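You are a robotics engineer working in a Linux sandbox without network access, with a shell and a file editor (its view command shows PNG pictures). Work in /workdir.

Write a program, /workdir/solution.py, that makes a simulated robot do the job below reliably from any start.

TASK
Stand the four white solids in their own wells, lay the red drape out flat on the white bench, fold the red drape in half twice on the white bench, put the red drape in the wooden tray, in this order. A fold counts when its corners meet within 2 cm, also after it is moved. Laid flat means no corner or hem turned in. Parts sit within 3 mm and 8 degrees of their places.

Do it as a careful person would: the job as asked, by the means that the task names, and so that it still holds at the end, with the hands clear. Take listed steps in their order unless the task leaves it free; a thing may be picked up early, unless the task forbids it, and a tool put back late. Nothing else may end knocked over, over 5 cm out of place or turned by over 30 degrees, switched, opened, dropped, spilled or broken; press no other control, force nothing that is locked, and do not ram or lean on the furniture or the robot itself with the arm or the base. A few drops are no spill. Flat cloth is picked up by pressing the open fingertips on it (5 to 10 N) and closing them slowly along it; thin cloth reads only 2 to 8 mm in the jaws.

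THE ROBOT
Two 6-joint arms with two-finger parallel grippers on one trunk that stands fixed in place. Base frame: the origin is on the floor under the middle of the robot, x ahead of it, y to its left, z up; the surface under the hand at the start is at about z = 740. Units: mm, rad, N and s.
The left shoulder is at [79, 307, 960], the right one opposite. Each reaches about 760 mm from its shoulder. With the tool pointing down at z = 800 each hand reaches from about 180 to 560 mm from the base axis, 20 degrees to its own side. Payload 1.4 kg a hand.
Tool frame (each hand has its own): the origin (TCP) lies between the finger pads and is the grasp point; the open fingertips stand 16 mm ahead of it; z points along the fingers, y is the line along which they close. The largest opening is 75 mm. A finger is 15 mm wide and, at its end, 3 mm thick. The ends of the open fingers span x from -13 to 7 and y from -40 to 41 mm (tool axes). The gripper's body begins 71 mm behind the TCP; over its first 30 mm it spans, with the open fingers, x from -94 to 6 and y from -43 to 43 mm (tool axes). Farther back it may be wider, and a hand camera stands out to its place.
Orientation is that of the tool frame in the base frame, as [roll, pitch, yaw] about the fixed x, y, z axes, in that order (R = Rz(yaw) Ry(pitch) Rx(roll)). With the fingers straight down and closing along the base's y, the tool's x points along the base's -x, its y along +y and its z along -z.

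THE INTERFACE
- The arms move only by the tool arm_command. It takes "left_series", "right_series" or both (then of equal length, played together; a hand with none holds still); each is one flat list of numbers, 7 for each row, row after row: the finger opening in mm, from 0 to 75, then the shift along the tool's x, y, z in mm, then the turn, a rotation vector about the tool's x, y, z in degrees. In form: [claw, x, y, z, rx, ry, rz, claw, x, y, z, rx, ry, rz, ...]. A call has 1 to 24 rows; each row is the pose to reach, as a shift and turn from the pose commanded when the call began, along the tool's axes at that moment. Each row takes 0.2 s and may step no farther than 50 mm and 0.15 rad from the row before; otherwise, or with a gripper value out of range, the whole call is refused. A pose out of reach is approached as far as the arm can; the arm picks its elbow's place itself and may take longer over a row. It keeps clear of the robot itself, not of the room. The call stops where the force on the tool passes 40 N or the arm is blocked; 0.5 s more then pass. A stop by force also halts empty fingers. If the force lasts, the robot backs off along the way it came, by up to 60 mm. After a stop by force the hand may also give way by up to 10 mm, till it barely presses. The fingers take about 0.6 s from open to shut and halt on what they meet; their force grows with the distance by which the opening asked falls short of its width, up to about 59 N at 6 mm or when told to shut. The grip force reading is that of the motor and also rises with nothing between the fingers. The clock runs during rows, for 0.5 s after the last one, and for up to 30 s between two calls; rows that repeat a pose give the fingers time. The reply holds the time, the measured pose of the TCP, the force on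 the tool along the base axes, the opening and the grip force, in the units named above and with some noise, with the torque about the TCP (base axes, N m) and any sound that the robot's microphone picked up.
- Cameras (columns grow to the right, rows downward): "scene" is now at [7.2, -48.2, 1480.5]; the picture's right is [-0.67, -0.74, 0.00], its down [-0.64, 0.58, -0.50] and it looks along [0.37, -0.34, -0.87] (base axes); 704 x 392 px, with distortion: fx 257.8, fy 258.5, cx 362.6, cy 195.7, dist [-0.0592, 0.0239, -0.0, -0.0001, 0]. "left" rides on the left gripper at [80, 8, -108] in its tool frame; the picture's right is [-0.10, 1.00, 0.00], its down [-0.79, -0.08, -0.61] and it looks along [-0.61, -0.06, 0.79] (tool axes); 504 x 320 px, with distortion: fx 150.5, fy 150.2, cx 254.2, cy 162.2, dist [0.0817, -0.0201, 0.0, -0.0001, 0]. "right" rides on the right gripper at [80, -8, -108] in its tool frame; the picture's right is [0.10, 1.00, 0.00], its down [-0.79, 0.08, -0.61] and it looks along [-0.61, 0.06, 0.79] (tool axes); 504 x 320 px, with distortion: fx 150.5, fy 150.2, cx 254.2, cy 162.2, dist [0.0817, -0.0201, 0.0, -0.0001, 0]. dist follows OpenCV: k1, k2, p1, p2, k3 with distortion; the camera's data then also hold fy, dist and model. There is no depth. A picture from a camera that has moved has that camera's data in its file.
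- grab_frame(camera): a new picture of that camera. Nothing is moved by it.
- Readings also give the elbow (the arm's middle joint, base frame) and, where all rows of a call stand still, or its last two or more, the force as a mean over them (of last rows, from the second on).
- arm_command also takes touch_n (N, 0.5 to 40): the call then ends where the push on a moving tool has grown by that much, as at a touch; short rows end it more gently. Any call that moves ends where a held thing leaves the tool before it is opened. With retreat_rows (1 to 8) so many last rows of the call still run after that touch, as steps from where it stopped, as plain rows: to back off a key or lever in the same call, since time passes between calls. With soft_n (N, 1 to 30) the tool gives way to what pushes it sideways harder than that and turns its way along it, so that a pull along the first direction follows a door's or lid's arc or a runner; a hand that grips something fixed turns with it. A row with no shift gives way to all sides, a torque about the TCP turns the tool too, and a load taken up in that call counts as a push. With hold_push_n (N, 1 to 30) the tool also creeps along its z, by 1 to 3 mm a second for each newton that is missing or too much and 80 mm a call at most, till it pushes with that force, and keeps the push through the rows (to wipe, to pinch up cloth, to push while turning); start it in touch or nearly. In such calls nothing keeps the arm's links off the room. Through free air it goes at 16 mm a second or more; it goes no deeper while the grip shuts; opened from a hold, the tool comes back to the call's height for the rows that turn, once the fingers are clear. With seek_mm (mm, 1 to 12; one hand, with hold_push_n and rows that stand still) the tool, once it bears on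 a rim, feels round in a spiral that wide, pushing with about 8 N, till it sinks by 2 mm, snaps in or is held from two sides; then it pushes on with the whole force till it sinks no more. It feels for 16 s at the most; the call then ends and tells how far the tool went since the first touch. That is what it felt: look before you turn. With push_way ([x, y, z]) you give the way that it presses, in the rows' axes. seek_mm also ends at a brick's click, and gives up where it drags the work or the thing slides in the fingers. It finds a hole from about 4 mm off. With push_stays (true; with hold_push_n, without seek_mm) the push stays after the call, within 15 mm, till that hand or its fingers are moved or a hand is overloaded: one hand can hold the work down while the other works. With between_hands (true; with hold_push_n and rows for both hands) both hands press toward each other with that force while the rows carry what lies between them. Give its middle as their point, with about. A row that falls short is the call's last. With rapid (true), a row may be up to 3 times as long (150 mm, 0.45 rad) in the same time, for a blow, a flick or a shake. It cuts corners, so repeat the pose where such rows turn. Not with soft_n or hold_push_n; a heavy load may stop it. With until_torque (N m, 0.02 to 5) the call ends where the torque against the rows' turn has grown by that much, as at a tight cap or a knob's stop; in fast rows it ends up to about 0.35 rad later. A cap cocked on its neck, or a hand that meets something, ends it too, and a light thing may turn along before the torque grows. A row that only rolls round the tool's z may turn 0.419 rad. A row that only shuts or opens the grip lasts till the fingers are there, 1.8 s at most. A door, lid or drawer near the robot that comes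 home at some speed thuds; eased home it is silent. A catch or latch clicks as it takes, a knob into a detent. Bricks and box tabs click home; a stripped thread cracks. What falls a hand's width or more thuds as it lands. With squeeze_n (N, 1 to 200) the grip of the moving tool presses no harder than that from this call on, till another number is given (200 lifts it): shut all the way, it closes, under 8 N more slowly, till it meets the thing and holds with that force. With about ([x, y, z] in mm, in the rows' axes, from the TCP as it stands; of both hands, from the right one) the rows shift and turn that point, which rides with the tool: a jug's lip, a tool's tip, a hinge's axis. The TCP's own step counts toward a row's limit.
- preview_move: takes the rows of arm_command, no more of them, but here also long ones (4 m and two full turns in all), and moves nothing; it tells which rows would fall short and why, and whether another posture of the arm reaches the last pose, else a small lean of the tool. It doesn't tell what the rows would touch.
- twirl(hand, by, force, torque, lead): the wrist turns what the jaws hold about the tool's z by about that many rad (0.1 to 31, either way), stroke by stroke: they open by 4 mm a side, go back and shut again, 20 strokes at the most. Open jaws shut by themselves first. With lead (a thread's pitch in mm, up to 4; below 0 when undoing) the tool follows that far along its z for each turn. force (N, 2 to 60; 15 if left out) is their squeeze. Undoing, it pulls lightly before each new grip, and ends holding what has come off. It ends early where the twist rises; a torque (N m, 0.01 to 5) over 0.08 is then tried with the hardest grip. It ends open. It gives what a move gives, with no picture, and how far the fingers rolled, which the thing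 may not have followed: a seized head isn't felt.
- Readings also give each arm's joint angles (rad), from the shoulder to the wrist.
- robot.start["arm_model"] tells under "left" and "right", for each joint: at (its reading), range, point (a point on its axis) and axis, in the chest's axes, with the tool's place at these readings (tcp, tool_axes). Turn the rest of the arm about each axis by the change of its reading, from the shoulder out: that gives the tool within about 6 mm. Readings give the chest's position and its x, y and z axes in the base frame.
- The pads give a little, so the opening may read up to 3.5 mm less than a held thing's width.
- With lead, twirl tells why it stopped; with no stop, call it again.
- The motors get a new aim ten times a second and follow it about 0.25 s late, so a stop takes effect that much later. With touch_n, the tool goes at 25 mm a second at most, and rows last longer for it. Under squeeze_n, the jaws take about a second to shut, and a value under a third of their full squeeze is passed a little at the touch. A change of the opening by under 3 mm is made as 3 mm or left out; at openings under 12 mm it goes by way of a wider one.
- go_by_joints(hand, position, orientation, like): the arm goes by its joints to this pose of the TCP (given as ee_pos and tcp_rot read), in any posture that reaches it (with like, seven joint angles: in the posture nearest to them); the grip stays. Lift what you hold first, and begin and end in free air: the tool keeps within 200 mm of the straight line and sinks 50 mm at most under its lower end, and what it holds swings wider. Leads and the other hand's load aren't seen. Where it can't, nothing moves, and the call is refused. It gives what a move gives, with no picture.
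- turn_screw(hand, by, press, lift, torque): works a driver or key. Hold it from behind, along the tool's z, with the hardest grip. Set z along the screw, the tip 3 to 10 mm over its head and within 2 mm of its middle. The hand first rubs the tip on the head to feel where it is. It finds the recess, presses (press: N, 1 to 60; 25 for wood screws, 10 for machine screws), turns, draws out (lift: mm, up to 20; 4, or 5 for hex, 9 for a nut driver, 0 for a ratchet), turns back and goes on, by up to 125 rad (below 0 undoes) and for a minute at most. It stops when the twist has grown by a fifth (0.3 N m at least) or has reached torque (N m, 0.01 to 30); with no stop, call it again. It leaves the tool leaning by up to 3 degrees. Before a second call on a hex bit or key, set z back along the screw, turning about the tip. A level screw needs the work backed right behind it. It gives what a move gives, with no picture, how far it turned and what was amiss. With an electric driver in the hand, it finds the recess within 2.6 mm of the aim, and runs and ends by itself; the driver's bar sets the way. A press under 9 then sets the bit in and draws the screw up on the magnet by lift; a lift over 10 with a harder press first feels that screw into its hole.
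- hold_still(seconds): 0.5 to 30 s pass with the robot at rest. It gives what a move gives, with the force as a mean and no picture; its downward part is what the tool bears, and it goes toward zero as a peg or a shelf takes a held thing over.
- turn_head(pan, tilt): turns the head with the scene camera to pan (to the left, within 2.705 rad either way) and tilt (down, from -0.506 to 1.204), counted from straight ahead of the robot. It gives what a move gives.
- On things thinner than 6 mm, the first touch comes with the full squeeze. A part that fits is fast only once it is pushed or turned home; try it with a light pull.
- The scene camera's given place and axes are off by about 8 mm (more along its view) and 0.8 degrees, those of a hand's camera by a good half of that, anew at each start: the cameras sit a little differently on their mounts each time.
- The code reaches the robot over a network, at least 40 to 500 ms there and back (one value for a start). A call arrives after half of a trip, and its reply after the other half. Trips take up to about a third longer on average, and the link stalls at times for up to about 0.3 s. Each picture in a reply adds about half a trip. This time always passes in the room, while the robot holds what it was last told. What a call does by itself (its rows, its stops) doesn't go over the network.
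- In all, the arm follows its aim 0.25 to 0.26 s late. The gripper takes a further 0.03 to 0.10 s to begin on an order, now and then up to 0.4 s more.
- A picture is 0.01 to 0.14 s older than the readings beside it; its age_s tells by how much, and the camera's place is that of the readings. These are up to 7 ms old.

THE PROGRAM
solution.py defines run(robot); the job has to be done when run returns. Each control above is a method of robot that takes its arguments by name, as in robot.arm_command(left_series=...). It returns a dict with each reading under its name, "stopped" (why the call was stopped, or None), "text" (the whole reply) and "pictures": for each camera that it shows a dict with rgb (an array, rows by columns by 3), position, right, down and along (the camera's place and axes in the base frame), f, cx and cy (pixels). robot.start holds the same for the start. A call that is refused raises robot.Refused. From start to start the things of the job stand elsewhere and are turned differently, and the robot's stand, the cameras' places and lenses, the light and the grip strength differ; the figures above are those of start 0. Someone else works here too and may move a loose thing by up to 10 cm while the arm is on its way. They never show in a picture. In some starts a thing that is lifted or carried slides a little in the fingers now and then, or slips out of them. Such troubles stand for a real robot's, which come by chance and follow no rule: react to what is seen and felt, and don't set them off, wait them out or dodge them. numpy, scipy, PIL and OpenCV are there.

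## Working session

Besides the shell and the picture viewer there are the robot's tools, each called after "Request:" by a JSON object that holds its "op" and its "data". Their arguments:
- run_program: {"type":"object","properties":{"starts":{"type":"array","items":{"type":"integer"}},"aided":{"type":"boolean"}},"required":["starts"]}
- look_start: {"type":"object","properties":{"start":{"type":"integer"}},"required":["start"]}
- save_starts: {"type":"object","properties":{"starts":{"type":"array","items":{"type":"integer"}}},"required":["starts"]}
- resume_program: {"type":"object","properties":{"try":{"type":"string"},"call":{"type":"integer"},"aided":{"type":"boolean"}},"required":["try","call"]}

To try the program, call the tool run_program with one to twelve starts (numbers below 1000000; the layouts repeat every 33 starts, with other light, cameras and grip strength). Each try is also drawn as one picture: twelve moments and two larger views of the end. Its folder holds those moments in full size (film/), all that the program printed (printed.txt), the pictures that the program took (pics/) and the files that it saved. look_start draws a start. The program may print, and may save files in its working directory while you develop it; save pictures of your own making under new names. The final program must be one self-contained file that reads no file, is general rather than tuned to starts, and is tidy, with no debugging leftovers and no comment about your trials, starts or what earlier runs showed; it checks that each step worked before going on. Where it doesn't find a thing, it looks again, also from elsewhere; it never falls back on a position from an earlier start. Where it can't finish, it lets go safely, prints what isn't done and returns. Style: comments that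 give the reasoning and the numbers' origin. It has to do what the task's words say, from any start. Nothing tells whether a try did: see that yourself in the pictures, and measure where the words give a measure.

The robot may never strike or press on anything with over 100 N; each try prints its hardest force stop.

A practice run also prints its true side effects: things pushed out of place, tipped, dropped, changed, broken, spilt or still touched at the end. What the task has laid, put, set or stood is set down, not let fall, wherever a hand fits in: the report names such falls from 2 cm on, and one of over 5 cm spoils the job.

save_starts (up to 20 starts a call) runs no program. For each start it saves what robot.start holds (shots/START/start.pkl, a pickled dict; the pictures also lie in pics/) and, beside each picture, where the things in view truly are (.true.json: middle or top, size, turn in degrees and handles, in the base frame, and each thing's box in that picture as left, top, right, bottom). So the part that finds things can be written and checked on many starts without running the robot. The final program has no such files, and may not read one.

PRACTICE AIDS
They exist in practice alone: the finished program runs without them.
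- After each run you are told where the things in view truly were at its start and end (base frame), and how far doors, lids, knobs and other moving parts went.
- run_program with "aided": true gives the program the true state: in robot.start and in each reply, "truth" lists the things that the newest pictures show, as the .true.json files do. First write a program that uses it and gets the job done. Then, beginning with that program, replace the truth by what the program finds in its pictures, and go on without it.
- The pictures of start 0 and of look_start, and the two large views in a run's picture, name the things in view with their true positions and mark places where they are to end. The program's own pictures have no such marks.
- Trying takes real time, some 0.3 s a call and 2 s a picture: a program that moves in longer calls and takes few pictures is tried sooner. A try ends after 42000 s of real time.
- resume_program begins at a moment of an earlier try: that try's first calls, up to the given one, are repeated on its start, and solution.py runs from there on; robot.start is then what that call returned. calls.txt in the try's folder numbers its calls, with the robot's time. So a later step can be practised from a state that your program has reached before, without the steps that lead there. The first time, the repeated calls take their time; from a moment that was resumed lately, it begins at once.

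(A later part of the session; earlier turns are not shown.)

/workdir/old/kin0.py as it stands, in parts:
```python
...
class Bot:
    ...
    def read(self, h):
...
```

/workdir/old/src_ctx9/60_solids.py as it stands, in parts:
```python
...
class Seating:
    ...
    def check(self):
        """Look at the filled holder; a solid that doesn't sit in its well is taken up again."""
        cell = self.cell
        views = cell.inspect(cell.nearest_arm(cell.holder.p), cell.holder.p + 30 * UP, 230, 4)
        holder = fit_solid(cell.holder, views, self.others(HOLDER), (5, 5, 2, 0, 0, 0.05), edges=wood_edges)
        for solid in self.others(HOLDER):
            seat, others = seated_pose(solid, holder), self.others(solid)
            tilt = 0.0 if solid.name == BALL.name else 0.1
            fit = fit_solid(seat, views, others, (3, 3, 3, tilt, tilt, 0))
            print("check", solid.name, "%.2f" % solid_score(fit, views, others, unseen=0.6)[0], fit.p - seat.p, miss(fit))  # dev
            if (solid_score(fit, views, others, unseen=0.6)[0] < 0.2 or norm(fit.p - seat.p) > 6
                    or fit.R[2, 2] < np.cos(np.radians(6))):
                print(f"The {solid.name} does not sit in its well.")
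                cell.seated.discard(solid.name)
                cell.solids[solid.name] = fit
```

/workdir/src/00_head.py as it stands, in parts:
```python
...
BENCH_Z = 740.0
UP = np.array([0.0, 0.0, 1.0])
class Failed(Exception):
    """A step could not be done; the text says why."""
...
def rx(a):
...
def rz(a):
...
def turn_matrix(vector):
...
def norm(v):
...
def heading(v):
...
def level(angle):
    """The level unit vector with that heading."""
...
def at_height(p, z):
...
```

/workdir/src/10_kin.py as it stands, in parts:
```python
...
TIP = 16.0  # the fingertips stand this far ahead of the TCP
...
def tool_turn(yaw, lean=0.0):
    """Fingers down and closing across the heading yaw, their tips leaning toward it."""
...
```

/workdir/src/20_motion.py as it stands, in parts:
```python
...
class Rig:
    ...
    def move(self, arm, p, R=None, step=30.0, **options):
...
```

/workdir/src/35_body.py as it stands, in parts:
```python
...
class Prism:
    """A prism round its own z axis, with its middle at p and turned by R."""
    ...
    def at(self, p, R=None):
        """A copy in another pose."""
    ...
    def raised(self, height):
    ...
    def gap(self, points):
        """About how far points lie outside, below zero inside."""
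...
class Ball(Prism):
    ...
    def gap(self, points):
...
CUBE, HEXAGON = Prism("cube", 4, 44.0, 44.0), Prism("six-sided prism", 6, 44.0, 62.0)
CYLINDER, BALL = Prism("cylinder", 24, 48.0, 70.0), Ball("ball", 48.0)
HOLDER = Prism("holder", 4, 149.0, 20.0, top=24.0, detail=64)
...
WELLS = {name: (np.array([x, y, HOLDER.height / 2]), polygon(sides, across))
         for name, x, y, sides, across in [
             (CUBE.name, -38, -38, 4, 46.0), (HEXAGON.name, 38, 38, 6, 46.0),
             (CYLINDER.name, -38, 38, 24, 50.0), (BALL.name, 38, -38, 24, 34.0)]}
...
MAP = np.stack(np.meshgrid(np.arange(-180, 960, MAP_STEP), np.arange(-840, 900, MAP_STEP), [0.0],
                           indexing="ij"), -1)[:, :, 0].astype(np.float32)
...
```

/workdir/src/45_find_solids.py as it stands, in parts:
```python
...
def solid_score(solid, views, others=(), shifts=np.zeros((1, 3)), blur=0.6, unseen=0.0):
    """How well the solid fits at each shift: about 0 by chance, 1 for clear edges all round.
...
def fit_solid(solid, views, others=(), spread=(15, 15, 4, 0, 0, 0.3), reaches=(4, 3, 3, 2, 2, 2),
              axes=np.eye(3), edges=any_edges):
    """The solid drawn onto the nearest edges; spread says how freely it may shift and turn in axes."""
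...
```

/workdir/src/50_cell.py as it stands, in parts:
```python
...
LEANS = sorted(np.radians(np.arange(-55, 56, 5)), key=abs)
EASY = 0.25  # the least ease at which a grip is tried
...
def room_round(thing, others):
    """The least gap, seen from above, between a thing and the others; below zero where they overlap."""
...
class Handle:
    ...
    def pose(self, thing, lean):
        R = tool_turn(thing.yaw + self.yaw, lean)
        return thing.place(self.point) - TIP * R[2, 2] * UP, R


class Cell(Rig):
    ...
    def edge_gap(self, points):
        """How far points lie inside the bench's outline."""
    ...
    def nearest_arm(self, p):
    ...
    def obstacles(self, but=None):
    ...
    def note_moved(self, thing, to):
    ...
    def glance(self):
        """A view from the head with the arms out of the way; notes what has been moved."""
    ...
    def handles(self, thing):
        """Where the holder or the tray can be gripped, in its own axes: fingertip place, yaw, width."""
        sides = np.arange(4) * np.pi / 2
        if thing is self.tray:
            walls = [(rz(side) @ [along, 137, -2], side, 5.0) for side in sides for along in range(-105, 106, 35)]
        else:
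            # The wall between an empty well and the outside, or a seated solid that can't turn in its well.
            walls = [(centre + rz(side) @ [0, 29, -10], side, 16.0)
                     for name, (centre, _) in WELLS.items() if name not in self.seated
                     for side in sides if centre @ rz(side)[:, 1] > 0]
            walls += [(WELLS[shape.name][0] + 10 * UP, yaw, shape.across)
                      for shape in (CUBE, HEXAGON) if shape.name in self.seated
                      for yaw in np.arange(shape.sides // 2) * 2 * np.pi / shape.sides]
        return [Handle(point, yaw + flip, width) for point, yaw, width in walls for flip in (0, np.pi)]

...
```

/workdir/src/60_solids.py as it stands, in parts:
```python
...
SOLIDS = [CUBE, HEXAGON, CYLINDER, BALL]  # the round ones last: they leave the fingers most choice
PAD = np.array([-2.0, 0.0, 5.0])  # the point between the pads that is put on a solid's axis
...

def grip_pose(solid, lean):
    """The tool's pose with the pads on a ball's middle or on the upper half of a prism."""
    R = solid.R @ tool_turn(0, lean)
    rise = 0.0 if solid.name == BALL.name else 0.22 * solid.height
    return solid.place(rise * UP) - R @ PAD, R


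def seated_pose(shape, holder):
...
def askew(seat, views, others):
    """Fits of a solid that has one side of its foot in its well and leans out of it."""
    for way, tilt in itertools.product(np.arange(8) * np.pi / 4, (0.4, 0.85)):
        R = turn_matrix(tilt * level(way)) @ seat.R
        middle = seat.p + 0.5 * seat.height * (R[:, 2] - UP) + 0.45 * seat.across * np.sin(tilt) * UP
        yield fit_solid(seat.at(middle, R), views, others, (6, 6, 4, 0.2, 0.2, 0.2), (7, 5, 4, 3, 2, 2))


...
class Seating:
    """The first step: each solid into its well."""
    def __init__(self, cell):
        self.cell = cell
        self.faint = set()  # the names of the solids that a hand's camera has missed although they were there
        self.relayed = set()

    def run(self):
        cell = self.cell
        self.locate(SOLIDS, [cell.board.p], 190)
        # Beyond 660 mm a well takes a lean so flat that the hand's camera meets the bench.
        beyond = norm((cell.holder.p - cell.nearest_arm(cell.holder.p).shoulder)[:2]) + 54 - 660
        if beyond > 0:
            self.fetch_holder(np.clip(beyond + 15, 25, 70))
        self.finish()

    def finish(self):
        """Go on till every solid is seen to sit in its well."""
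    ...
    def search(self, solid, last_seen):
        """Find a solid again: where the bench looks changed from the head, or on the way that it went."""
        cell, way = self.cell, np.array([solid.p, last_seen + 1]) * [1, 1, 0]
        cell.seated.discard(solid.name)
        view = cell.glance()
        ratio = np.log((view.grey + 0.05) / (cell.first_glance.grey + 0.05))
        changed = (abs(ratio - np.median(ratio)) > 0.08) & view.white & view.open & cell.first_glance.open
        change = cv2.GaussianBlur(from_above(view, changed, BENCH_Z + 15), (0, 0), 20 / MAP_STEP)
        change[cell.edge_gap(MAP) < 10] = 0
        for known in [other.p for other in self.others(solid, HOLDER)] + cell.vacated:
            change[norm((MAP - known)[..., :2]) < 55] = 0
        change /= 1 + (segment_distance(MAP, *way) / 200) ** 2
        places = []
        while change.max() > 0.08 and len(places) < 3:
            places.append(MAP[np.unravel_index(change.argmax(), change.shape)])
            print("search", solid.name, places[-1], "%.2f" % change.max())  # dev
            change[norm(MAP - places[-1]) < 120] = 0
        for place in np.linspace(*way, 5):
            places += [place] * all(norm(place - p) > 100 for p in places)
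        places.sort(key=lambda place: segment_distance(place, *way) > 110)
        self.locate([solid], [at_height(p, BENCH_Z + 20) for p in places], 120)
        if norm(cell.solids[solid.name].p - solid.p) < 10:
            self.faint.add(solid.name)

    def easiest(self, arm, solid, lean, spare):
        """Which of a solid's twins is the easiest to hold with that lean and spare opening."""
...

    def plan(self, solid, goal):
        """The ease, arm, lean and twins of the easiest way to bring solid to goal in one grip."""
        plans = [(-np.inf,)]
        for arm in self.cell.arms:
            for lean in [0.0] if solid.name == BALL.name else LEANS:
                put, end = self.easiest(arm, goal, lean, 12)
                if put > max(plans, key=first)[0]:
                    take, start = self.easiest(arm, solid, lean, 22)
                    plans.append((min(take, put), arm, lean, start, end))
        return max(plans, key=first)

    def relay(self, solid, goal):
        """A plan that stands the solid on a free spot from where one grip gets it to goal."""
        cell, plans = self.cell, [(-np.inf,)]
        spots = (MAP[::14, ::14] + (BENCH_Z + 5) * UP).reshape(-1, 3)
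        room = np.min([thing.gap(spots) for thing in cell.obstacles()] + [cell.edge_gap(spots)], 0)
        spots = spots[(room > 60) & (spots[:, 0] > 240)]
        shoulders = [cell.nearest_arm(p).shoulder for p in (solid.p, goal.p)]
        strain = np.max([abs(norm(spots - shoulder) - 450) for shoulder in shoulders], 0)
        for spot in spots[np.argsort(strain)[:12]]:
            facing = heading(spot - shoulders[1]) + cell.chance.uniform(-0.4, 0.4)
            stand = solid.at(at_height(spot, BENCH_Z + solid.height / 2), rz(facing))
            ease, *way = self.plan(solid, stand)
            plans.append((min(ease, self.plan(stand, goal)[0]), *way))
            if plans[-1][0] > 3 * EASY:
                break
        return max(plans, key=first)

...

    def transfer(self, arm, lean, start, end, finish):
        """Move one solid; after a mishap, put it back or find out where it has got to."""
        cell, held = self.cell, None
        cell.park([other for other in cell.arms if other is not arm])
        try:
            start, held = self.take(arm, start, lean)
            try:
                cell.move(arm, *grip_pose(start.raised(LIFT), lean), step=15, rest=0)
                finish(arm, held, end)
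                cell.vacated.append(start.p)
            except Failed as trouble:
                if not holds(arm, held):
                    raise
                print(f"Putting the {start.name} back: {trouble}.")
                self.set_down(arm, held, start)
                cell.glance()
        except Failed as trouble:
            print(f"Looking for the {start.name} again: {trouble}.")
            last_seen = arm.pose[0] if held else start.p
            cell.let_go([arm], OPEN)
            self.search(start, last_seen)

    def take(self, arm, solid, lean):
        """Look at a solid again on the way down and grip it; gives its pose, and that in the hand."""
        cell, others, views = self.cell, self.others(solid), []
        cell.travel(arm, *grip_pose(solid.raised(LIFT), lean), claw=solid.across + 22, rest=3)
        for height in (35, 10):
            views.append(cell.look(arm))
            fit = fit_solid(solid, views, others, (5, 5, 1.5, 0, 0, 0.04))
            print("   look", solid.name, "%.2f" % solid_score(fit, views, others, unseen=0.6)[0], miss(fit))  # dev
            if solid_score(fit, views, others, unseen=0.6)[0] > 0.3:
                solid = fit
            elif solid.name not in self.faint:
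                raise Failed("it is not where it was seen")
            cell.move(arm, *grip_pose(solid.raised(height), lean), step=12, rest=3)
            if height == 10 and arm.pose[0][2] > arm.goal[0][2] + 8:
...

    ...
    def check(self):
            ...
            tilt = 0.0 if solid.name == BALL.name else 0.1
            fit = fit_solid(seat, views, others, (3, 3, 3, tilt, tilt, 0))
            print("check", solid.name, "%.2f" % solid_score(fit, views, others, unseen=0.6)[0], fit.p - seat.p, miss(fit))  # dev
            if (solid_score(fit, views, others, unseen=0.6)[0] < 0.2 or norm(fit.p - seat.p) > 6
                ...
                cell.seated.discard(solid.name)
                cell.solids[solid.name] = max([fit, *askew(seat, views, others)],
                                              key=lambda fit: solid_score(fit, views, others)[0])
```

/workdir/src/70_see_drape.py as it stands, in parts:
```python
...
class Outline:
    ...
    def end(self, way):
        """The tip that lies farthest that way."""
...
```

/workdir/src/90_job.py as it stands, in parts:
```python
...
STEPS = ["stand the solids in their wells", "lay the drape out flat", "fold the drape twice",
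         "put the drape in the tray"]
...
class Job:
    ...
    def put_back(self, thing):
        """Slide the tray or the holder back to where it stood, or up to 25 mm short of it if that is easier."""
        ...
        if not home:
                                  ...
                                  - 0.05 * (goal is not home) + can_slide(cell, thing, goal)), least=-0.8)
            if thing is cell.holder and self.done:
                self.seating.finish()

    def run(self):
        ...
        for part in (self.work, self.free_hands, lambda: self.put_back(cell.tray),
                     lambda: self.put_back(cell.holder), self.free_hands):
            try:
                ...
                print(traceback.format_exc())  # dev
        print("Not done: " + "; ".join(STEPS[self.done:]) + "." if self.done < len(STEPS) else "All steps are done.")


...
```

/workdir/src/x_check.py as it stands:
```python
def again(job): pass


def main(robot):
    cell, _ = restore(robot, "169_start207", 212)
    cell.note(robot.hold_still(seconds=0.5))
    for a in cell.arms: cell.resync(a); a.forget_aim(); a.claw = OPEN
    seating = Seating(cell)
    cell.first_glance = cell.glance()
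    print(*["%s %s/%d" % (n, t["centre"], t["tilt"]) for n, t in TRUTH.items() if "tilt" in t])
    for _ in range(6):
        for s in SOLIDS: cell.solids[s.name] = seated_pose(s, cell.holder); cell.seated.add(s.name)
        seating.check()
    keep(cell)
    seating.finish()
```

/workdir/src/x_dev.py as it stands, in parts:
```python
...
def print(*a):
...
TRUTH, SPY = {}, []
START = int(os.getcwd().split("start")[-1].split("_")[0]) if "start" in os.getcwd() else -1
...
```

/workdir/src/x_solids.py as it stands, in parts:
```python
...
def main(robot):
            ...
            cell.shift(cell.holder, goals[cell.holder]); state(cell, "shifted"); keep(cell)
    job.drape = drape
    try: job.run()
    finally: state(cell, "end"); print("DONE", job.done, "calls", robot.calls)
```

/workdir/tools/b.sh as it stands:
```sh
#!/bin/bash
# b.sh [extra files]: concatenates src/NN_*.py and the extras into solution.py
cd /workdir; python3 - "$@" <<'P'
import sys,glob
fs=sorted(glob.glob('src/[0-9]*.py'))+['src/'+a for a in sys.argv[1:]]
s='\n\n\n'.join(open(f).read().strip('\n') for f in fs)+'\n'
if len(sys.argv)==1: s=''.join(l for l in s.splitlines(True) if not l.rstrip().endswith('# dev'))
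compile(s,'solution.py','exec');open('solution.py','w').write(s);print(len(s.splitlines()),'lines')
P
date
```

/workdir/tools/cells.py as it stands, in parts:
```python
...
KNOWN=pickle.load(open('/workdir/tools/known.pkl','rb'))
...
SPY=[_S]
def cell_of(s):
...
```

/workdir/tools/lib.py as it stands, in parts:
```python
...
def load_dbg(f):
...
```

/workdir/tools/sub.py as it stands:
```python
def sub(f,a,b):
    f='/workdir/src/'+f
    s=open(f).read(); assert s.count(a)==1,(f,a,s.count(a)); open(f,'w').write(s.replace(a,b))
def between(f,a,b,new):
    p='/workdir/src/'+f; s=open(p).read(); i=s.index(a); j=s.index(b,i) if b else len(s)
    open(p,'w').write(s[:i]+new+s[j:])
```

Request:
{"op": "resume_program", "data": {"try": "168_start207", "call": 272, "aided": true}}

```text
start 207: the program ran to its end; ended at 576 s after 62 calls; force stops 0; side effects: none; picture: runs/173_start207/film.png
truly, at the start (base frame, mm): wooden holder middle [477.0, 417.0, 752.0], turned -177.0 degrees; white cube middle [301.0, 442.0, 770.0], turned -180.0 degrees; white cylinder middle [270.0, 332.0, 764.0], turned 174.0 degrees; white six-sided prism middle [282.0, 503.0, 779.0], turned -89.0 degrees; white ball middle [202.0, 502.0, 774.0], turned -89.0 degrees; red drape middle [388.0, 149.0, 761.0], its own corners [[428.0, 183.0, 741.0], [303.0, 241.0, 741.0], [376.0, 89.0, 741.0], [492.0, 74.0, 741.0]], 22% lying open; white bench top [496.0, 140.0, 740.0], turned 90.0 degrees; drape tray top [376.0, -105.0, 745.0], turned -85.0 degrees; parts board middle [242.0, 460.0, 747.0], turned -89.0 degrees; wooden tray middle [376.0, -105.0, 754.0], turned -85.0 degrees
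truly, at the end (base frame, mm): wooden holder middle [475.0, 417.0, 752.0], turned -176.0 degrees; white cube middle [509.0, 461.0, 776.0], turned 94.0 degrees; white cylinder middle [516.0, 382.0, 783.0], turned -89.0 degrees; white six-sided prism middle [439.0, 377.0, 779.0], turned -114.0 degrees; white ball middle [434.0, 453.0, 781.0], turned -165.0 degrees; red drape middle [388.0, 149.0, 761.0], its own corners [[428.0, 183.0, 741.0], [303.0, 241.0, 741.0], [376.0, 89.0, 741.0], [492.0, 74.0, 741.0]], 22% lying open; white bench top [496.0, 140.0, 740.0], turned 90.0 degrees; drape tray top [376.0, -105.0, 745.0], turned -85.0 degrees; parts board middle [242.0, 460.0, 747.0], turned -89.0 degrees
```

```bash
cd /workdir; cat runs/173_start207/log.txt | grep -v "check [bs]\|check cy"; cd runs/173_start207; python3 - <<'EOF'
import cv2,glob,numpy as np,pickle
fs=sorted(glob.glob('dbg_*check*.jpg'))[:4]
ims=[cv2.imread(f)[40:480,250:760] for f in fs]
cv2.imwrite('/tmp/c.png',np.vstack([np.hstack(ims[:2]),np.hstack(ims[2:])]))
EOF
cat /workdir/tools/lib.py
```

```text
   refind holder 0.84 vs truth [-2.7  5.2  2.1] tilt 0/0
   refind tray 0.88 None
wooden holder [475, 417, 752]/0 white cube [509, 461, 776]/12 white cylinder [516, 382, 783]/0 white six-sided prism [439, 377, 779]/0 white ball [434, 453, 781]/0 parts board [242, 460, 747]/0
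check cube 0.48 [-1.2  2.4  4.3] vs truth [-1.6  4.  -0.8] tilt 3/12
check cube 0.48 [-0.5  3.7  2.9] vs truth [-1.5  5.8 -3. ] tilt 1/12
check cube 0.38 [-1.   2.4  3.6] vs truth [-1.2  3.8 -3.6] tilt 3/12
check cube 0.51 [-1.3  2.5  4.9] vs truth [-2.5  4.7 -1.2] tilt 5/12
check cube 0.41 [-2.3  1.4  5.6] vs truth [-3.3  3.6 -0.6] tilt 1/12
The cube does not sit in its well.
check cube 0.26 [-1.2 -1.   1.4] vs truth [-1.6  1.  -5.4] tilt 4/12
check cube 0.34 [-0.   4.   2.8] vs truth [-1.1  5.2 -3.9] tilt 4/12
real 67 cpu 2
"""Loads the src modules for offline work."""
import glob,pickle,sys,json,time
sys.path.insert(0,'/workdir/tools')
from mont import mont
for _f in sorted(glob.glob('/workdir/src/[0-9]*.py')): exec(compile(open(_f).read(),_f,'exec'))
np.set_printoptions(precision=2,suppress=True,linewidth=170)
def bgr(v,scale=1):
    im=(np.clip(v.colour[...,::-1]*215,0,255)).astype(np.uint8)
    return cv2.resize(im,None,fx=scale,fy=scale,interpolation=cv2.INTER_CUBIC) if scale!=1 else im.copy()
def dots(im,uv,scale=1,col=(0,255,0),r=1):
    for u in np.asarray(uv).reshape(-1,2):
        if abs(u).max()<5000: cv2.circle(im,tuple(int(round(16*((x+.5)*scale-.5))) for x in u),int(16*r),col,-1,cv2.LINE_AA,4)
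    return im
def load_survey(f):
    st,out=pickle.load(open(f,'rb'))
    arms={h:Arm(h,st) for h in SIDE};cams={h:Camera(h,st,arms.get(h)) for h in ('scene','left','right')}
    V=[];T={t['name']:t for t in st['truth']}
    for o in out:
        if o['cam'] in arms: arms[o['cam']].drag=o['drag'];arms[o['cam']].width=75
        V.append(View(cams[o['cam']],o['pic']));T.update(o['truth'])
    return V,T,arms,cams

SHAPES={s.name:s for s in (CUBE,HEXAGON,CYLINDER,BALL,HOLDER,TRAY,BOARD)}
def show(*a,**k): pass
def miss(*a): return ''
def load_dbg(f):
    d=pickle.load(open(f,'rb')); v=View.__new__(View); v.__dict__.update(d['view']); v.colour=v.colour.astype(np.float32); v.grey=v.colour.mean(2); v.bench=v.open&v.white&(v.grey>0.38)
    return v,[SHAPES[n].at(p,R) for n,p,R in d['things'] if n in SHAPES],d['points'],d['truth']
```

View /tmp/c.png

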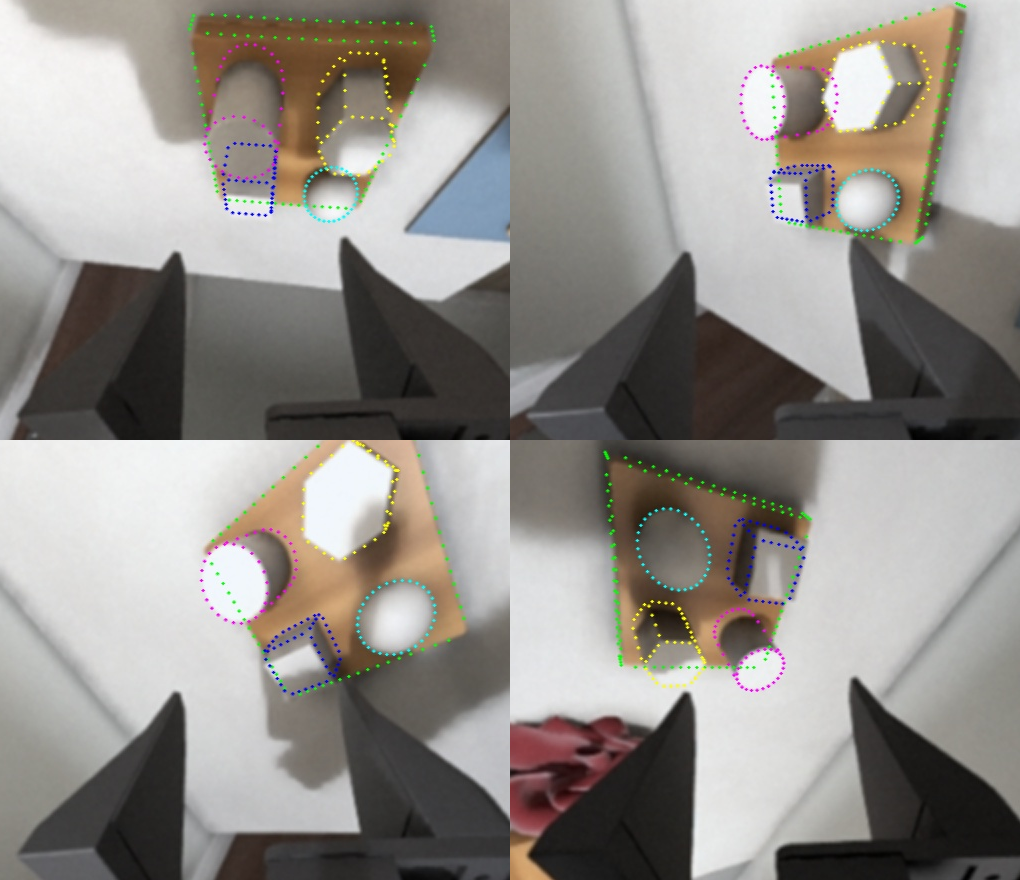

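```bash
cd /workdir; cat > /tmp/chk.py <<'EOF'
exec(open('/workdir/tools/lib.py').read())
from multiprocessing import Pool
def tilted(seat, views, others, tilts):
    for way, tilt in itertools.product(np.arange(8) * np.pi / 4, tilts):
        R = turn_matrix(tilt * level(way)) @ seat.R
        middle = seat.p + 0.5 * seat.height * (R[:, 2] - UP) + 0.45 * seat.across * np.sin(tilt) * UP
        yield fit_solid(seat.at(middle, R), views, others, (4, 4, 4, 0.15, 0.15, 0.1))
def one(f0):
    L=[load_dbg(f) for f in sorted(glob.glob(f0.replace('check0','check?')))]
    views=[l[0] for l in L]; holder,*seats=L[0][1]; T=L[0][3]; out=[]
    for seat in seats[:3]:
        others=[holder]+[s for s in seats if s is not seat]
        t=T['white '+seat.name]['tilt']; t=min(t%90,90-t%90)
        fit=fit_solid(seat,views,others,(3,3,3,.1,.1,0)); sc=lambda f: solid_score(f,views,others,unseen=0.6)[0]
        b=max(tilted(seat,views,others,(0.2,)),key=sc); ang=lambda f: np.degrees(np.arccos(min(1,f.R[2,2])))
        out.append((t,seat.name[:4],f0[14:-11],sc(fit),norm(fit.p-seat.p),(fit.p-seat.p)[2],ang(fit),sc(b),norm(b.p-seat.p),(b.p-seat.p)[2],ang(b)))
    return out
fs=sorted(glob.glob('/workdir/runs/1[67]*/dbg_*check0.pkl'))
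t0=time.time()
R=sum(Pool(4).map(one,fs),[]); print(len(R),time.time()-t0)
fmt='%d %s %s | seat %.2f d%.1f z%.1f t%.0f | ask %.2f d%.1f z%.1f t%.0f'
for r in R:
    if r[0]>3: print(fmt%r)
N=[r for r in R if r[0]<=3]
print('neg by tilt')
for r in sorted(N,key=lambda r:-(r[10] if r[7]>r[3]-0.03 else r[6]))[:12]: print(fmt%r)
print('neg by score')
for r in sorted(N,key=lambda r:r[3])[:5]: print(fmt%r)
EOF
nproc; OMP_NUM_THREADS=1 python3 /tmp/chk.py
```

```text
2
90 5.389022588729858
12 cube 173_start207/dbg_226 | seat 0.48 d4.9 z4.2 t3 | ask 0.73 d6.3 z5.7 t12
12 cube 173_start207/dbg_234 | seat 0.48 d4.8 z2.9 t1 | ask 0.77 d6.1 z5.6 t11
12 cube 173_start207/dbg_242 | seat 0.36 d4.2 z3.6 t3 | ask 0.80 d6.7 z6.1 t12
12 cube 173_start207/dbg_250 | seat 0.51 d5.6 z4.8 t5 | ask 0.60 d7.6 z6.7 t13
12 cube 173_start207/dbg_258 | seat 0.41 d6.1 z5.5 t1 | ask 0.77 d6.2 z5.7 t11
12 cube 173_start207/dbg_266 | seat 0.26 d1.8 z1.1 t4 | ask 0.80 d6.2 z5.8 t12
12 cube 173_start207/dbg_274 | seat 0.36 d4.8 z2.8 t3 | ask 0.74 d6.4 z5.8 t12
neg by tilt
0 cube 169_start202/dbg_266 | seat 0.60 d1.3 z0.3 t1 | ask 0.63 d1.2 z0.4 t4
0 cube 169_start205/dbg_195 | seat 0.81 d1.9 z0.2 t0 | ask 0.80 d1.2 z-0.1 t3
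0 six- 169_start165/dbg_271 | seat 0.67 d3.7 z1.4 t2 | ask 0.66 d4.1 z1.7 t3
0 six- 169_start169/dbg_408 | seat 0.66 d2.0 z0.2 t1 | ask 0.66 d2.0 z0.3 t3
0 cube 169_start177/dbg_292 | seat 0.67 d0.7 z0.5 t2 | ask 0.64 d1.1 z0.6 t2
0 cube 169_start181/dbg_304 | seat 0.64 d3.1 z1.2 t2 | ask 0.58 d3.2 z0.9 t1
0 cube 169_start181/dbg_353 | seat 0.73 d2.2 z-0.6 t1 | ask 0.72 d2.3 z-0.7 t2
0 six- 169_start202/dbg_311 | seat 0.67 d1.2 z0.2 t2 | ask 0.24 d3.6 z0.7 t13
0 six- 169_start189/dbg_267 | seat 0.70 d1.2 z-0.1 t1 | ask 0.70 d1.4 z0.0 t2
0 cyli 169_start210/dbg_307 | seat 0.74 d1.9 z0.5 t0 | ask 0.72 d3.5 z1.1 t2
0 cyli 169_start202/dbg_311 | seat 0.67 d2.3 z1.1 t2 | ask 0.67 d4.4 z1.6 t2
0 six- 169_start185/dbg_248 | seat 0.75 d1.3 z-0.0 t2 | ask 0.30 d4.3 z2.5 t14
neg by score
0 cube 169_start202/dbg_266 | seat 0.60 d1.3 z0.3 t1 | ask 0.63 d1.2 z0.4 t4
0 cyli 169_start165/dbg_271 | seat 0.62 d2.8 z0.4 t1 | ask 0.46 d3.7 z0.6 t6
0 cube 169_start202/dbg_311 | seat 0.63 d1.2 z0.3 t1 | ask 0.63 d1.5 z0.5 t2
0 six- 169_start177/dbg_339 | seat 0.63 d2.1 z0.7 t1 | ask 0.65 d3.6 z1.5 t1
0 cyli 169_start177/dbg_292 | seat 0.64 d1.7 z0.3 t1 | ask 0.59 d3.8 z1.3 t3
```

```bash
cd /workdir/tools; python3 - <<'EOF'
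from sub import sub
f='60_solids.py'
sub(f,'''def grip_pose(solid, lean):
    """The tool's pose with the pads on a ball's middle or on the upper half of a prism."""
    R = solid.R @ tool_turn(0, lean)
    rise = 0.0 if solid.name == BALL.name else 0.22 * solid.height
    return solid.place(rise * UP) - R @ PAD, R
''','''def grip_pose(solid, lean, above=0.0):
    """The tool's pose with the pads on a ball's middle or a prism's upper half, or drawn up along their faces."""
    R = solid.R @ tool_turn(0, lean)
    rise = 0.0 if solid.name == BALL.name else 0.22 * solid.height
    # A lying hexagon's sides overhang by 30 degrees: the lower finger clears the bench only 10 mm farther up.
    short = 23 * abs(R[2, 1]) * solid.R[2, 0] * (solid.name == HEXAGON.name)
    return solid.place([short, 0, rise]) - R @ PAD + above * (UP - R[2, 1] * R[:, 1]), R
''')
sub(f,'''    for way, tilt in itertools.product(np.arange(8) * np.pi / 4, (0.4, 0.85)):''','''    for way, tilt in itertools.product(np.arange(8) * np.pi / 4, (0.2, 0.45, 0.85)):''')
sub(f,'''        yield fit_solid(seat.at(middle, R), views, others, (6, 6, 4, 0.2, 0.2, 0.2), (7, 5, 4, 3, 2, 2))''',
'''        reaches = (7, 5, 4, 3, 2, 2) if tilt > 0.3 else (4, 3, 3, 2, 2, 2)
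        yield fit_solid(seat.at(middle, R), views, others, (5, 5, 4, 0.17, 0.17, 0.15), reaches)''')
sub(f,'''            cell.move(arm, *grip_pose(solid.raised(height), lean), step=12, rest=3)''','''            cell.move(arm, *grip_pose(solid, lean, height), step=12, rest=3)''')
sub(f,'''            fit = fit_solid(seat, views, others, (3, 3, 3, tilt, tilt, 0))
''','''            fits = [fit_solid(seat, views, others, (3, 3, 3, tilt, tilt, 0))]
            fits += askew(seat, views, others) if tilt else []
            # Of so many leaning fits, one may be a little better by chance.
            fit = max(fits, key=lambda fit: solid_score(fit, views, others, unseen=0.6)[0] + 0.06 * (fit is fits[0]))
''')
sub(f,'''                cell.solids[solid.name] = max([fit, *askew(seat, views, others)],
                                              key=lambda fit: solid_score(fit, views, others)[0])''','''                cell.solids[solid.name] = fit''')
sub(f,'''    def plan(self, solid, goal):''','''    def plan(self, solid, goal, leans=LEANS):''')
sub(f,'''if solid.name == BALL.name else LEANS:''','''if solid.name == BALL.name else leans:''')
s=open('../src/'+f).read()
a=s.index('    def relay(self'); b=s.index('    def transfer(self')
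s=s[:a]+'''    def free_spots(self, *solids):
        """The free spots on the bench that are handiest for the arms nearest to these solids."""
        cell = self.cell
        spots = (MAP[::14, ::14] + (BENCH_Z + 5) * UP).reshape(-1, 3)
        room = np.min([thing.gap(spots) for thing in cell.obstacles()] + [cell.edge_gap(spots)], 0)
        spots = spots[(room > 60) & (spots[:, 0] > 240)]
        strain = np.max([abs(norm(spots - cell.nearest_arm(solid.p).shoulder) - 450) for solid in solids], 0)
        return spots[np.argsort(strain)[:12]]

    def relay(self, solid, goal):
        """A plan that stands the solid on a free spot from where one grip gets it to goal."""
        cell, plans = self.cell, [(-np.inf,)]
        for spot in self.free_spots(solid, goal):
            facing = heading(spot - cell.nearest_arm(goal.p).shoulder) + cell.chance.uniform(-0.4, 0.4)
            stand = solid.at(at_height(spot, BENCH_Z + solid.height / 2), rz(facing))
            ease, *way = self.plan(solid, stand)
            plans.append((min(ease, self.plan(stand, goal)[0]), *way))
            if plans[-1][0] > 3 * EASY:
                break
        return max(plans, key=first)

    def realign(self, solid):
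        """A plan that lays a lying solid on a free spot, in line with the arm that is to stand it up."""
        plans = [(-np.inf,)]
        for spot in self.free_spots(solid)[:3]:
            R = rz(heading(spot - self.cell.nearest_arm(solid.p).shoulder) + np.pi / 2) @ rx(np.pi / 2)
            plans.append(self.plan(solid, solid.at(at_height(spot, BENCH_Z + solid.across / 2), R),
                                   [lean + side * np.pi / 2 for lean in LEANS[:15] for side in (1, -1)]))
        return max(plans, key=first)

    def next_move(self):
        """Move a solid that is easy to move. If none is, make things easier, and only then risk a hard move."""
        cell, hard = self.cell, []
        waiting = [solid for solid in cell.solids.values() if solid.name not in cell.seated]
        for solid in waiting:
            goal = seated_pose(solid, cell.holder)
            ways = [(*self.plan(solid, goal), self.insert)]
            # A ball that is put down may roll away.
            if ways[0][0] < EASY or ways[0][0] < 2 * EASY and solid.name not in (BALL.name, *self.relayed):
                ways.append((*self.relay(solid, goal), self.set_down))
                self.relayed.add(solid.name)
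            ease, *way = max(ways, key=first)
            print(solid.name, way[-1].__name__, ["%.2f" % w[0] for w in ways], way[1:] and (way[0].hand, round(np.degrees(way[1]))), "call", SPY[0].calls)  # dev
            if ease > EASY:
                return self.transfer(*way)
            hard += ways
        for solid in waiting:
            if abs(solid.R[2, 2]) < 0.7 and solid.name not in self.realigned:
                ease, *way = self.realign(solid)
                print(solid.name, "realign %.2f" % ease)  # dev
                if ease > max(map(first, hard)):
                    self.realigned.add(solid.name)
                    if ease > 0:
                        return self.transfer(*way, self.set_down)
                    hard.append((ease, *way, self.set_down))
        if self.holder_reach() > 500 and self.fetch_holder(40):
            return None
        ease, *way = max(hard, key=first)
        if ease < -1:
            raise Failed("no hand gets at a solid or at its well")
        return self.transfer(*way)

    def holder_reach(self):
        return norm((self.cell.holder.p - self.cell.nearest_arm(self.cell.holder.p).shoulder)[:2])

    def fetch_holder(self, distance):
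        """Pull the holder toward the nearer arm, by the way that leaves it the most room; tells if it came."""
        cell = self.cell
        toward = heading(cell.nearest_arm(cell.holder.p).shoulder - cell.holder.p)
        goals = [cell.holder.at(cell.holder.p + distance / np.cos(aside) * level(toward + aside))
                 for aside in (0, -0.3, 0.3, -0.6, 0.6)]
        loose = [thing for thing in cell.obstacles(but=HOLDER) if thing.name not in cell.seated]
        try:
            cell.shift(cell.holder, max(goals, key=lambda goal: min(15, room_round(goal, loose))))
        except Failed as trouble:
            print(f"Going on although {trouble}.")
            return False
        return True

'''+s[b:]
open('../src/'+f,'w').write(s)
sub(f,'''        beyond = norm((cell.holder.p - cell.nearest_arm(cell.holder.p).shoulder)[:2]) + 54 - 660''','''        beyond = self.holder_reach() + 54 - 660''')
sub(f,'''        self.relayed = set()''','''        self.relayed, self.realigned = set(), set()''')
sub(f,'''        cell.seated.discard(solid.name)
        view = cell.glance()''','''        cell.seated.discard(solid.name)
        self.realigned.discard(solid.name)
        view = cell.glance()''')
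f='50_cell.py'
sub(f,'''        return thing.place(self.point) - TIP * R[2, 2] * UP, R''','''        # At any lean, the middle of what dips in lies 4 to 5 mm ahead of the TCP.
        return thing.place(self.point) - TIP * R[2, 2] * UP - 4.5 * level(thing.yaw + self.yaw), R''')
sub(f,'''            walls = [(centre + rz(side) @ [0, 29, -10], side, 16.0)
                     for name, (centre, _) in WELLS.items() if name not in self.seated
                     for side in sides if centre @ rz(side)[:, 1] > 0]
''','''            walls = []
            for (name, (centre, _)), side in itertools.product(WELLS.items(), sides):
                # The ball's well is so narrow that the tapering finger must dip in on its middle, and less deep.
                place, width = ([0, 27, -6], 23.0) if name == BALL.name else ([0, 29, -10], 16.0)
                if name not in self.seated and centre @ rz(side)[:, 1] > 0:
                    walls.append((centre + rz(side) @ place, side, width))
''')
EOF
cat > /tmp/mc.py <<'EOF'
exec(open('/workdir/tools/cells.py').read())
from multiprocessing import Pool
import builtins
def print(*a): pass
def one(k):
    rng=np.random.default_rng(k); lay=4 if k<3 else int(rng.integers(33)); c=cell_of(lay)
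    for a in c.arms: a.wall = c.bench.R[:, 0], c.bench.R[:, 0] @ c.bench.p + c.bench.across / 2
    d=KNOWN[lay].get('red drape')
    if d: box=Prism("drape",4,190.,65.,top=65.,length=230.); c.heap=box.at(at_height(d['centre'],box.rest_z))
    sh=HEXAGON if k%3<2 or k<3 else CYLINDER
    for n in (BALL,CYLINDER,HEXAGON)[:3 if sh is HEXAGON else 2]: c.seated.discard(n.name); del c.solids[n.name]
    while True:
        p=c.board.p+rng.uniform(0,1)*(c.holder.p-c.board.p)+rng.normal(0,40,3) if k>=3 else np.array([517.,15,0])+rng.normal(0,2,3)
        p[2]=745; g=c.board.gap(p)
        if c.holder.gap(at_height(p,752))>33 and (g<-3 or g>22 or k<3): break
    c.solids[sh.name]=sh.at(at_height(p,740+8*(g<0)+sh.across/2),rz(rng.uniform(0,np.pi))@rx(np.pi/2))
    S=Seating(c); log=[]
    def transfer(arm,lean,start,end,finish):
        e=min(S.easiest(arm,start,lean,22)[0],S.easiest(arm,end,lean,12)[0])
        log.append('%s%s %d %.2f'%(finish.__name__[:3],'L'*int(abs(end.R[2,2])<.5),np.degrees(lean).round(),e)); c.solids[sh.name]=end
        if finish==S.insert: c.seated.add(sh.name)
    def shift(t,g): log.append('fetch'); c.note_moved(t,g)
    S.transfer=transfer; c.shift=shift; t0=time.process_time()
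    try:
        for _ in range(10):
            if sh.name in c.seated: break
            S.next_move()
    except Failed as e: log.append('FAILED')
    return '%d L%d %s %s gap %d reach %d: %s (%.0fs)'%(k,lay,sh.name[:3],p[:2].round(),c.holder.gap(at_height(p,752)),norm((p-c.nearest_arm(p).shoulder)[:2]),', '.join(log),time.process_time()-t0)
for r in Pool(2).imap(one,range(int(sys.argv[1]))): builtins.print(r,flush=True)
EOF
cd ..; OMP_NUM_THREADS=1 timeout 500 python3 /tmp/mc.py 48
```

```text
0 L4 six [517.  15.] gap 130 reach 538: set -50 0.39, ins 45 0.59 (2s)
1 L4 six [518.  17.] gap 131 reach 538: set -50 0.39, ins 45 0.59 (2s)
2 L4 six [517.  14.] gap 129 reach 539: set -50 0.41, ins 45 0.59 (2s)
3 L26 six [391. 402.] gap 47 reach 346: set -40 0.43, ins 20 0.98 (2s)
4 L23 six [413. 538.] gap 54 reach 425: ins -55 0.44 (2s)
5 L22 cyl [437. 477.] gap 48 reach 416: ins -50 0.86 (0s)
6 L14 six [376. 504.] gap 73 reach 375: set -50 0.42, ins 5 0.99 (2s)
7 L31 six [394. 446.] gap 38 reach 364: set -50 0.42, ins 15 0.98 (2s)
8 L23 cyl [382. 460.] gap 56 reach 359: ins 55 0.56 (0s)
9 L13 six [423. 530.] gap 35 reach 429: set -50 0.42, ins 30 0.95 (2s)
10 L25 six [409. 551.] gap 33 reach 429: set -50 0.43, ins 35 0.92 (2s)
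11 L4 cyl [612.  23.] gap 93 reach 617: setL -60 0.45, fetch, ins 55 0.79 (19s)
12 L20 six [579.  54.] gap 62 reach 574: set -45 0.26, ins 35 0.90 (3s)
13 L29 six [392. 431.] gap 47 reach 357: set -50 0.29, ins 5 0.99 (2s)
14 L4 cyl [538. -84.] gap 50 reach 524: setL 115 0.64, fetch, set -50 0.46, ins 55 0.79 (23s)
15 L30 six [540.  23.] gap 138 reach 554: setL 105 0.56, fetch, ins -35 0.10 (10s)
16 L17 six [408. 439.] gap 43 reach 374: set -40 0.43, ins 25 0.96 (2s)
17 L24 cyl [505. -42.] gap 102 reach 514: ins 55 0.58 (0s)
18 L29 six [383. 471.] gap 51 reach 365: set -50 0.40, ins 5 0.99 (2s)
19 L19 six [435. 424.] gap 36 reach 394: ins -50 0.42 (2s)
20 L29 cyl [365. 456.] gap 71 reach 342: ins 55 0.70 (0s)
21 L9 six [353. 490.] gap 45 reach 349: setL 90 0.70, ins -40 0.33 (2s)
22 L25 six [388. 556.] gap 51 reach 415: set -50 0.41, ins 35 0.92 (2s)
23 L1 cyl [424. 420.] gap 60 reach 383: ins -55 0.46 (8s)
24 L12 six [561.   8.] gap -1 reach 580: setL 90 0.71, fetch, fetch, set -50 0.40, ins 50 0.83 (10s)
25 L16 six [485. -31.] gap 68 reach 503: set -40 0.43, ins 55 0.87 (3s)
26 L28 cyl [385. 558.] gap 35 reach 414: setL 85 0.17, ins -45 0.86 (9s)
27 L0 six [553.  32.] gap 34 reach 561: setL 90 0.71, fetch, set -40 0.43, ins 55 0.31 (9s)
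28 L21 six [401. 462.] gap 49 reach 377: set -40 0.43, ins 30 0.94 (2s)
29 L30 cyl [491. -52.] gap 43 reach 497: setL -70 0.85, set -50 0.46, ins 30 0.96 (20s)
30 L3 six [385. 467.] gap 48 reach 365: ins -55 0.44 (2s)
31 L18 six [404. 400.] gap 43 reach 358: set -50 0.38, ins 25 0.96 (2s)
32 L28 cyl [375. 665.] gap 57 reach 482: ins -50 0.86 (0s)
33 L29 six [349. 468.] gap 85 reach 334: set -50 0.41, ins 5 0.99 (2s)
34 L2 six [336. 640.] gap 64 reach 437: ins -55 0.37 (2s)
35 L3 cyl [445. 395.] gap 37 reach 396: ins 55 0.73 (0s)
36 L12 six [580.  22.] gap 12 reach 589: setL -70 0.52, fetch, fetch, set -50 0.40, ins 50 0.83 (10s)
37 L5 six [383. 458.] gap 75 reach 359: set -50 0.42, ins 0 0.99 (2s)
38 L8 cyl [383. 593.] gap 80 reach 436: ins -55 0.54 (0s)
39 L32 six [409. 429.] gap 50 reach 371: ins -55 0.42 (2s)
40 L18 six [388. 491.] gap 38 reach 379: setL 90 0.71, set -50 0.43, ins 25 0.96 (4s)
41 L21 cyl [404. 521.] gap 51 reach 408: ins -45 0.88 (0s)
42 L2 six [370. 657.] gap 33 reach 472: ins -55 0.43 (2s)
43 L16 six [484. -21.] gap 71 reach 507: set -40 0.42, ins 55 0.87 (3s)
44 L22 cyl [397. 515.] gap 103 reach 399: ins -50 0.86 (0s)
45 L30 six [505. -16.] gap 75 reach 527: ins -55 0.44 (2s)
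46 L16 six [510.  14.] gap 49 reach 533: set -45 0.42, ins 55 0.87 (3s)
47 L3 cyl [378. 396.] gap 93 reach 332: ins 55 0.54 (0s)
```

```bash
cd /workdir; tools/b.sh x_dev.py x_check.py
```

```text
3512 lines
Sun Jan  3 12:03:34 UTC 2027
```

Request:
{"op": "resume_program", "data": {"try": "168_start207", "call": 272, "aided": true}}

```text
start 207: the program ran to its end; ended at 615 s after 84 calls; force stops 0; side effects: none; picture: runs/174_start207/film.png
truly, at the start (base frame, mm): wooden holder middle [477.0, 417.0, 752.0], turned -177.0 degrees; white cube middle [301.0, 442.0, 770.0], turned -180.0 degrees; white cylinder middle [270.0, 332.0, 764.0], turned 174.0 degrees; white six-sided prism middle [282.0, 503.0, 779.0], turned -89.0 degrees; white ball middle [202.0, 502.0, 774.0], turned -89.0 degrees; red drape middle [388.0, 149.0, 761.0], its own corners [[428.0, 183.0, 741.0], [303.0, 241.0, 741.0], [376.0, 89.0, 741.0], [492.0, 74.0, 741.0]], 22% lying open; white bench top [496.0, 140.0, 740.0], turned 90.0 degrees; drape tray top [376.0, -105.0, 745.0], turned -85.0 degrees; parts board middle [242.0, 460.0, 747.0], turned -89.0 degrees; wooden tray middle [376.0, -105.0, 754.0], turned -85.0 degrees
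truly, at the end (base frame, mm): wooden holder middle [475.0, 418.0, 752.0], turned -176.0 degrees; white cube middle [510.0, 458.0, 770.0], turned 5.0 degrees; white cylinder middle [516.0, 383.0, 783.0], turned -90.0 degrees; white six-sided prism middle [439.0, 377.0, 779.0], turned -114.0 degrees; white ball middle [434.0, 453.0, 781.0], turned -165.0 degrees; red drape middle [388.0, 149.0, 761.0], its own corners [[428.0, 183.0, 741.0], [303.0, 241.0, 741.0], [376.0, 89.0, 741.0], [492.0, 74.0, 741.0]], 22% lying open; white bench top [496.0, 140.0, 740.0], turned 90.0 degrees; drape tray top [376.0, -105.0, 745.0], turned -85.0 degrees; parts board middle [242.0, 460.0, 747.0], turned -89.0 degrees; wooden tray middle [376.0, -105.0, 754.0], turned -85.0 degrees
```

```bash
cd /workdir; d=$(ls -dt runs/*start207 | head -1); echo $d; grep -v "check [bs]\|check cy" $d/log.txt | cut -c1-200
```

```text
runs/174_start207
   refind holder 0.84 vs truth [-2.7  5.2  2.1] tilt 0/0
   refind tray 0.88 None
wooden holder [475, 417, 752]/0 white cube [509, 461, 776]/12 white cylinder [516, 382, 783]/0 white six-sided prism [439, 377, 779]/0 white ball [434, 453, 781]/0 parts board [242, 460, 747]/0
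check cube 0.68 [-1.2  2.6  5.5] vs truth [-1.6  4.2  0.4] tilt 12/12
The cube does not sit in its well.
check cube 0.77 [-0.6  2.3  5.7] vs truth [-1.5  4.4 -0.3] tilt 12/12
The cube does not sit in its well.
check cube 0.80 [-0.9  2.5  5.9] vs truth [-1.2  3.9 -1. ] tilt 12/12
The cube does not sit in its well.
check cube 0.61 [-0.4  2.8  5.2] vs truth [-1.4  5.2 -0.9] tilt 12/12
The cube does not sit in its well.
check cube 0.77 [-1.4  2.2  6.3] vs truth [-2.2  4.3 -0.2] tilt 11/12
The cube does not sit in its well.
check cube 0.79 [-1.   2.1  6.1] vs truth [-1.4  4.  -0.7] tilt 12/12
The cube does not sit in its well.
cube insert ['0.64'] ('left', 20) call 266
   look cube 1.02 vs truth [-1.6  3.8 -0.7] tilt 12/12
   look cube 0.91 vs truth [-1.9  4.1 -0.2] tilt 12/12
   held [8.5 2.5 4.9 7.1 6.4 1.4] [ 0.4 -0.1  0.4] vs truth [-1.8  3.5  0.8] tilt 1/1
   refind holder 0.63 vs truth [-1.2  4.6  2.1] tilt 0/0
   held [8.1 4.  4.7 7.4 4.7 2. ] [ 0.4 -0.   0.4] vs truth [-1.   3.9  0.4] tilt 1/1
   refind holder 0.59 vs truth [-1.   4.8  2. ] tilt 0/0
   down [-0.3 -0.6  1.8] [6.2 2.4 1.5]
check cube 0.83 [-0.5 -1.  -0.4] vs truth [-3.   3.7  0.2] tilt 1/0
real 114 cpu 8
```

```bash
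cd /workdir; grep -l "does not sit" runs/1[3-6]*/{printed,log}.txt; cd tools; python3 - <<'EOF'
from sub import sub
f='90_job.py'
sub(f,'''            if thing is cell.holder and self.done:
                self.seating.finish()
''','''
    def recheck(self):
        """The drape, or a grip that shifted the holder, may have upset a solid since it was seated."""
        if self.done:
            self.seating.finish()
            self.put_back(self.cell.holder)
''')
sub(f,'''lambda: self.put_back(cell.holder), self.free_hands):''','''lambda: self.put_back(cell.holder), self.recheck, self.free_hands):''')
sub(f,'''        print("Not done: " + "; ".join(STEPS[self.done:]) + "." if self.done < len(STEPS) else "All steps are done.")''',
'''        undone = STEPS[:len(cell.seated) < len(SOLIDS)] + STEPS[max(1, self.done):]
        print(f"Not done: {'; '.join(undone)}." if undone else "All steps are done.")''')
sub('x_solids.py','''    job.drape = drape
''','''    job.drape = drape
    S = job.seating; finish = S.finish

    def lay():
        S.finish = finish; rng = np.random.default_rng(START)
        for _ in range(3):
            solid = cell.solids[HEXAGON.name]; plans = []
            for spot in rng.permutation(S.free_spots(solid))[:3]:
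                laid = solid.at(at_height(spot, BENCH_Z + 22), rz(heading(spot - cell.nearest_arm(spot).shoulder) + np.pi / 2 + rng.uniform(-1.2, 1.2)) @ rx(np.pi / 2))
                plans.append(S.plan(solid, laid))
            ease, *way = max(plans, key=first)
            if ease > 0.1: break
            S.next_move()
        print("LAYING %.2f" % ease)
        if ease > 0.1:
            S.transfer(*way[:3], way[3].raised(8), S.set_down)
            S.search(cell.solids[HEXAGON.name], cell.solids[HEXAGON.name].p); S.faint.clear()
            print("LAID", TRUTH["white six-sided prism"])
            if START % 2:
                ease, *way = S.realign(cell.solids[HEXAGON.name]); print("REALIGN %.2f" % ease)
                S.transfer(*way, S.set_down)
        finish()
    if os.path.exists("/tmp/lay"): S.finish = lay
''')
EOF
cd ..; touch /tmp/lay; tools/b.sh x_dev.py x_solids.py
```

```text
runs/165_start67/log.txt
3547 lines
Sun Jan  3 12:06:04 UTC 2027
```

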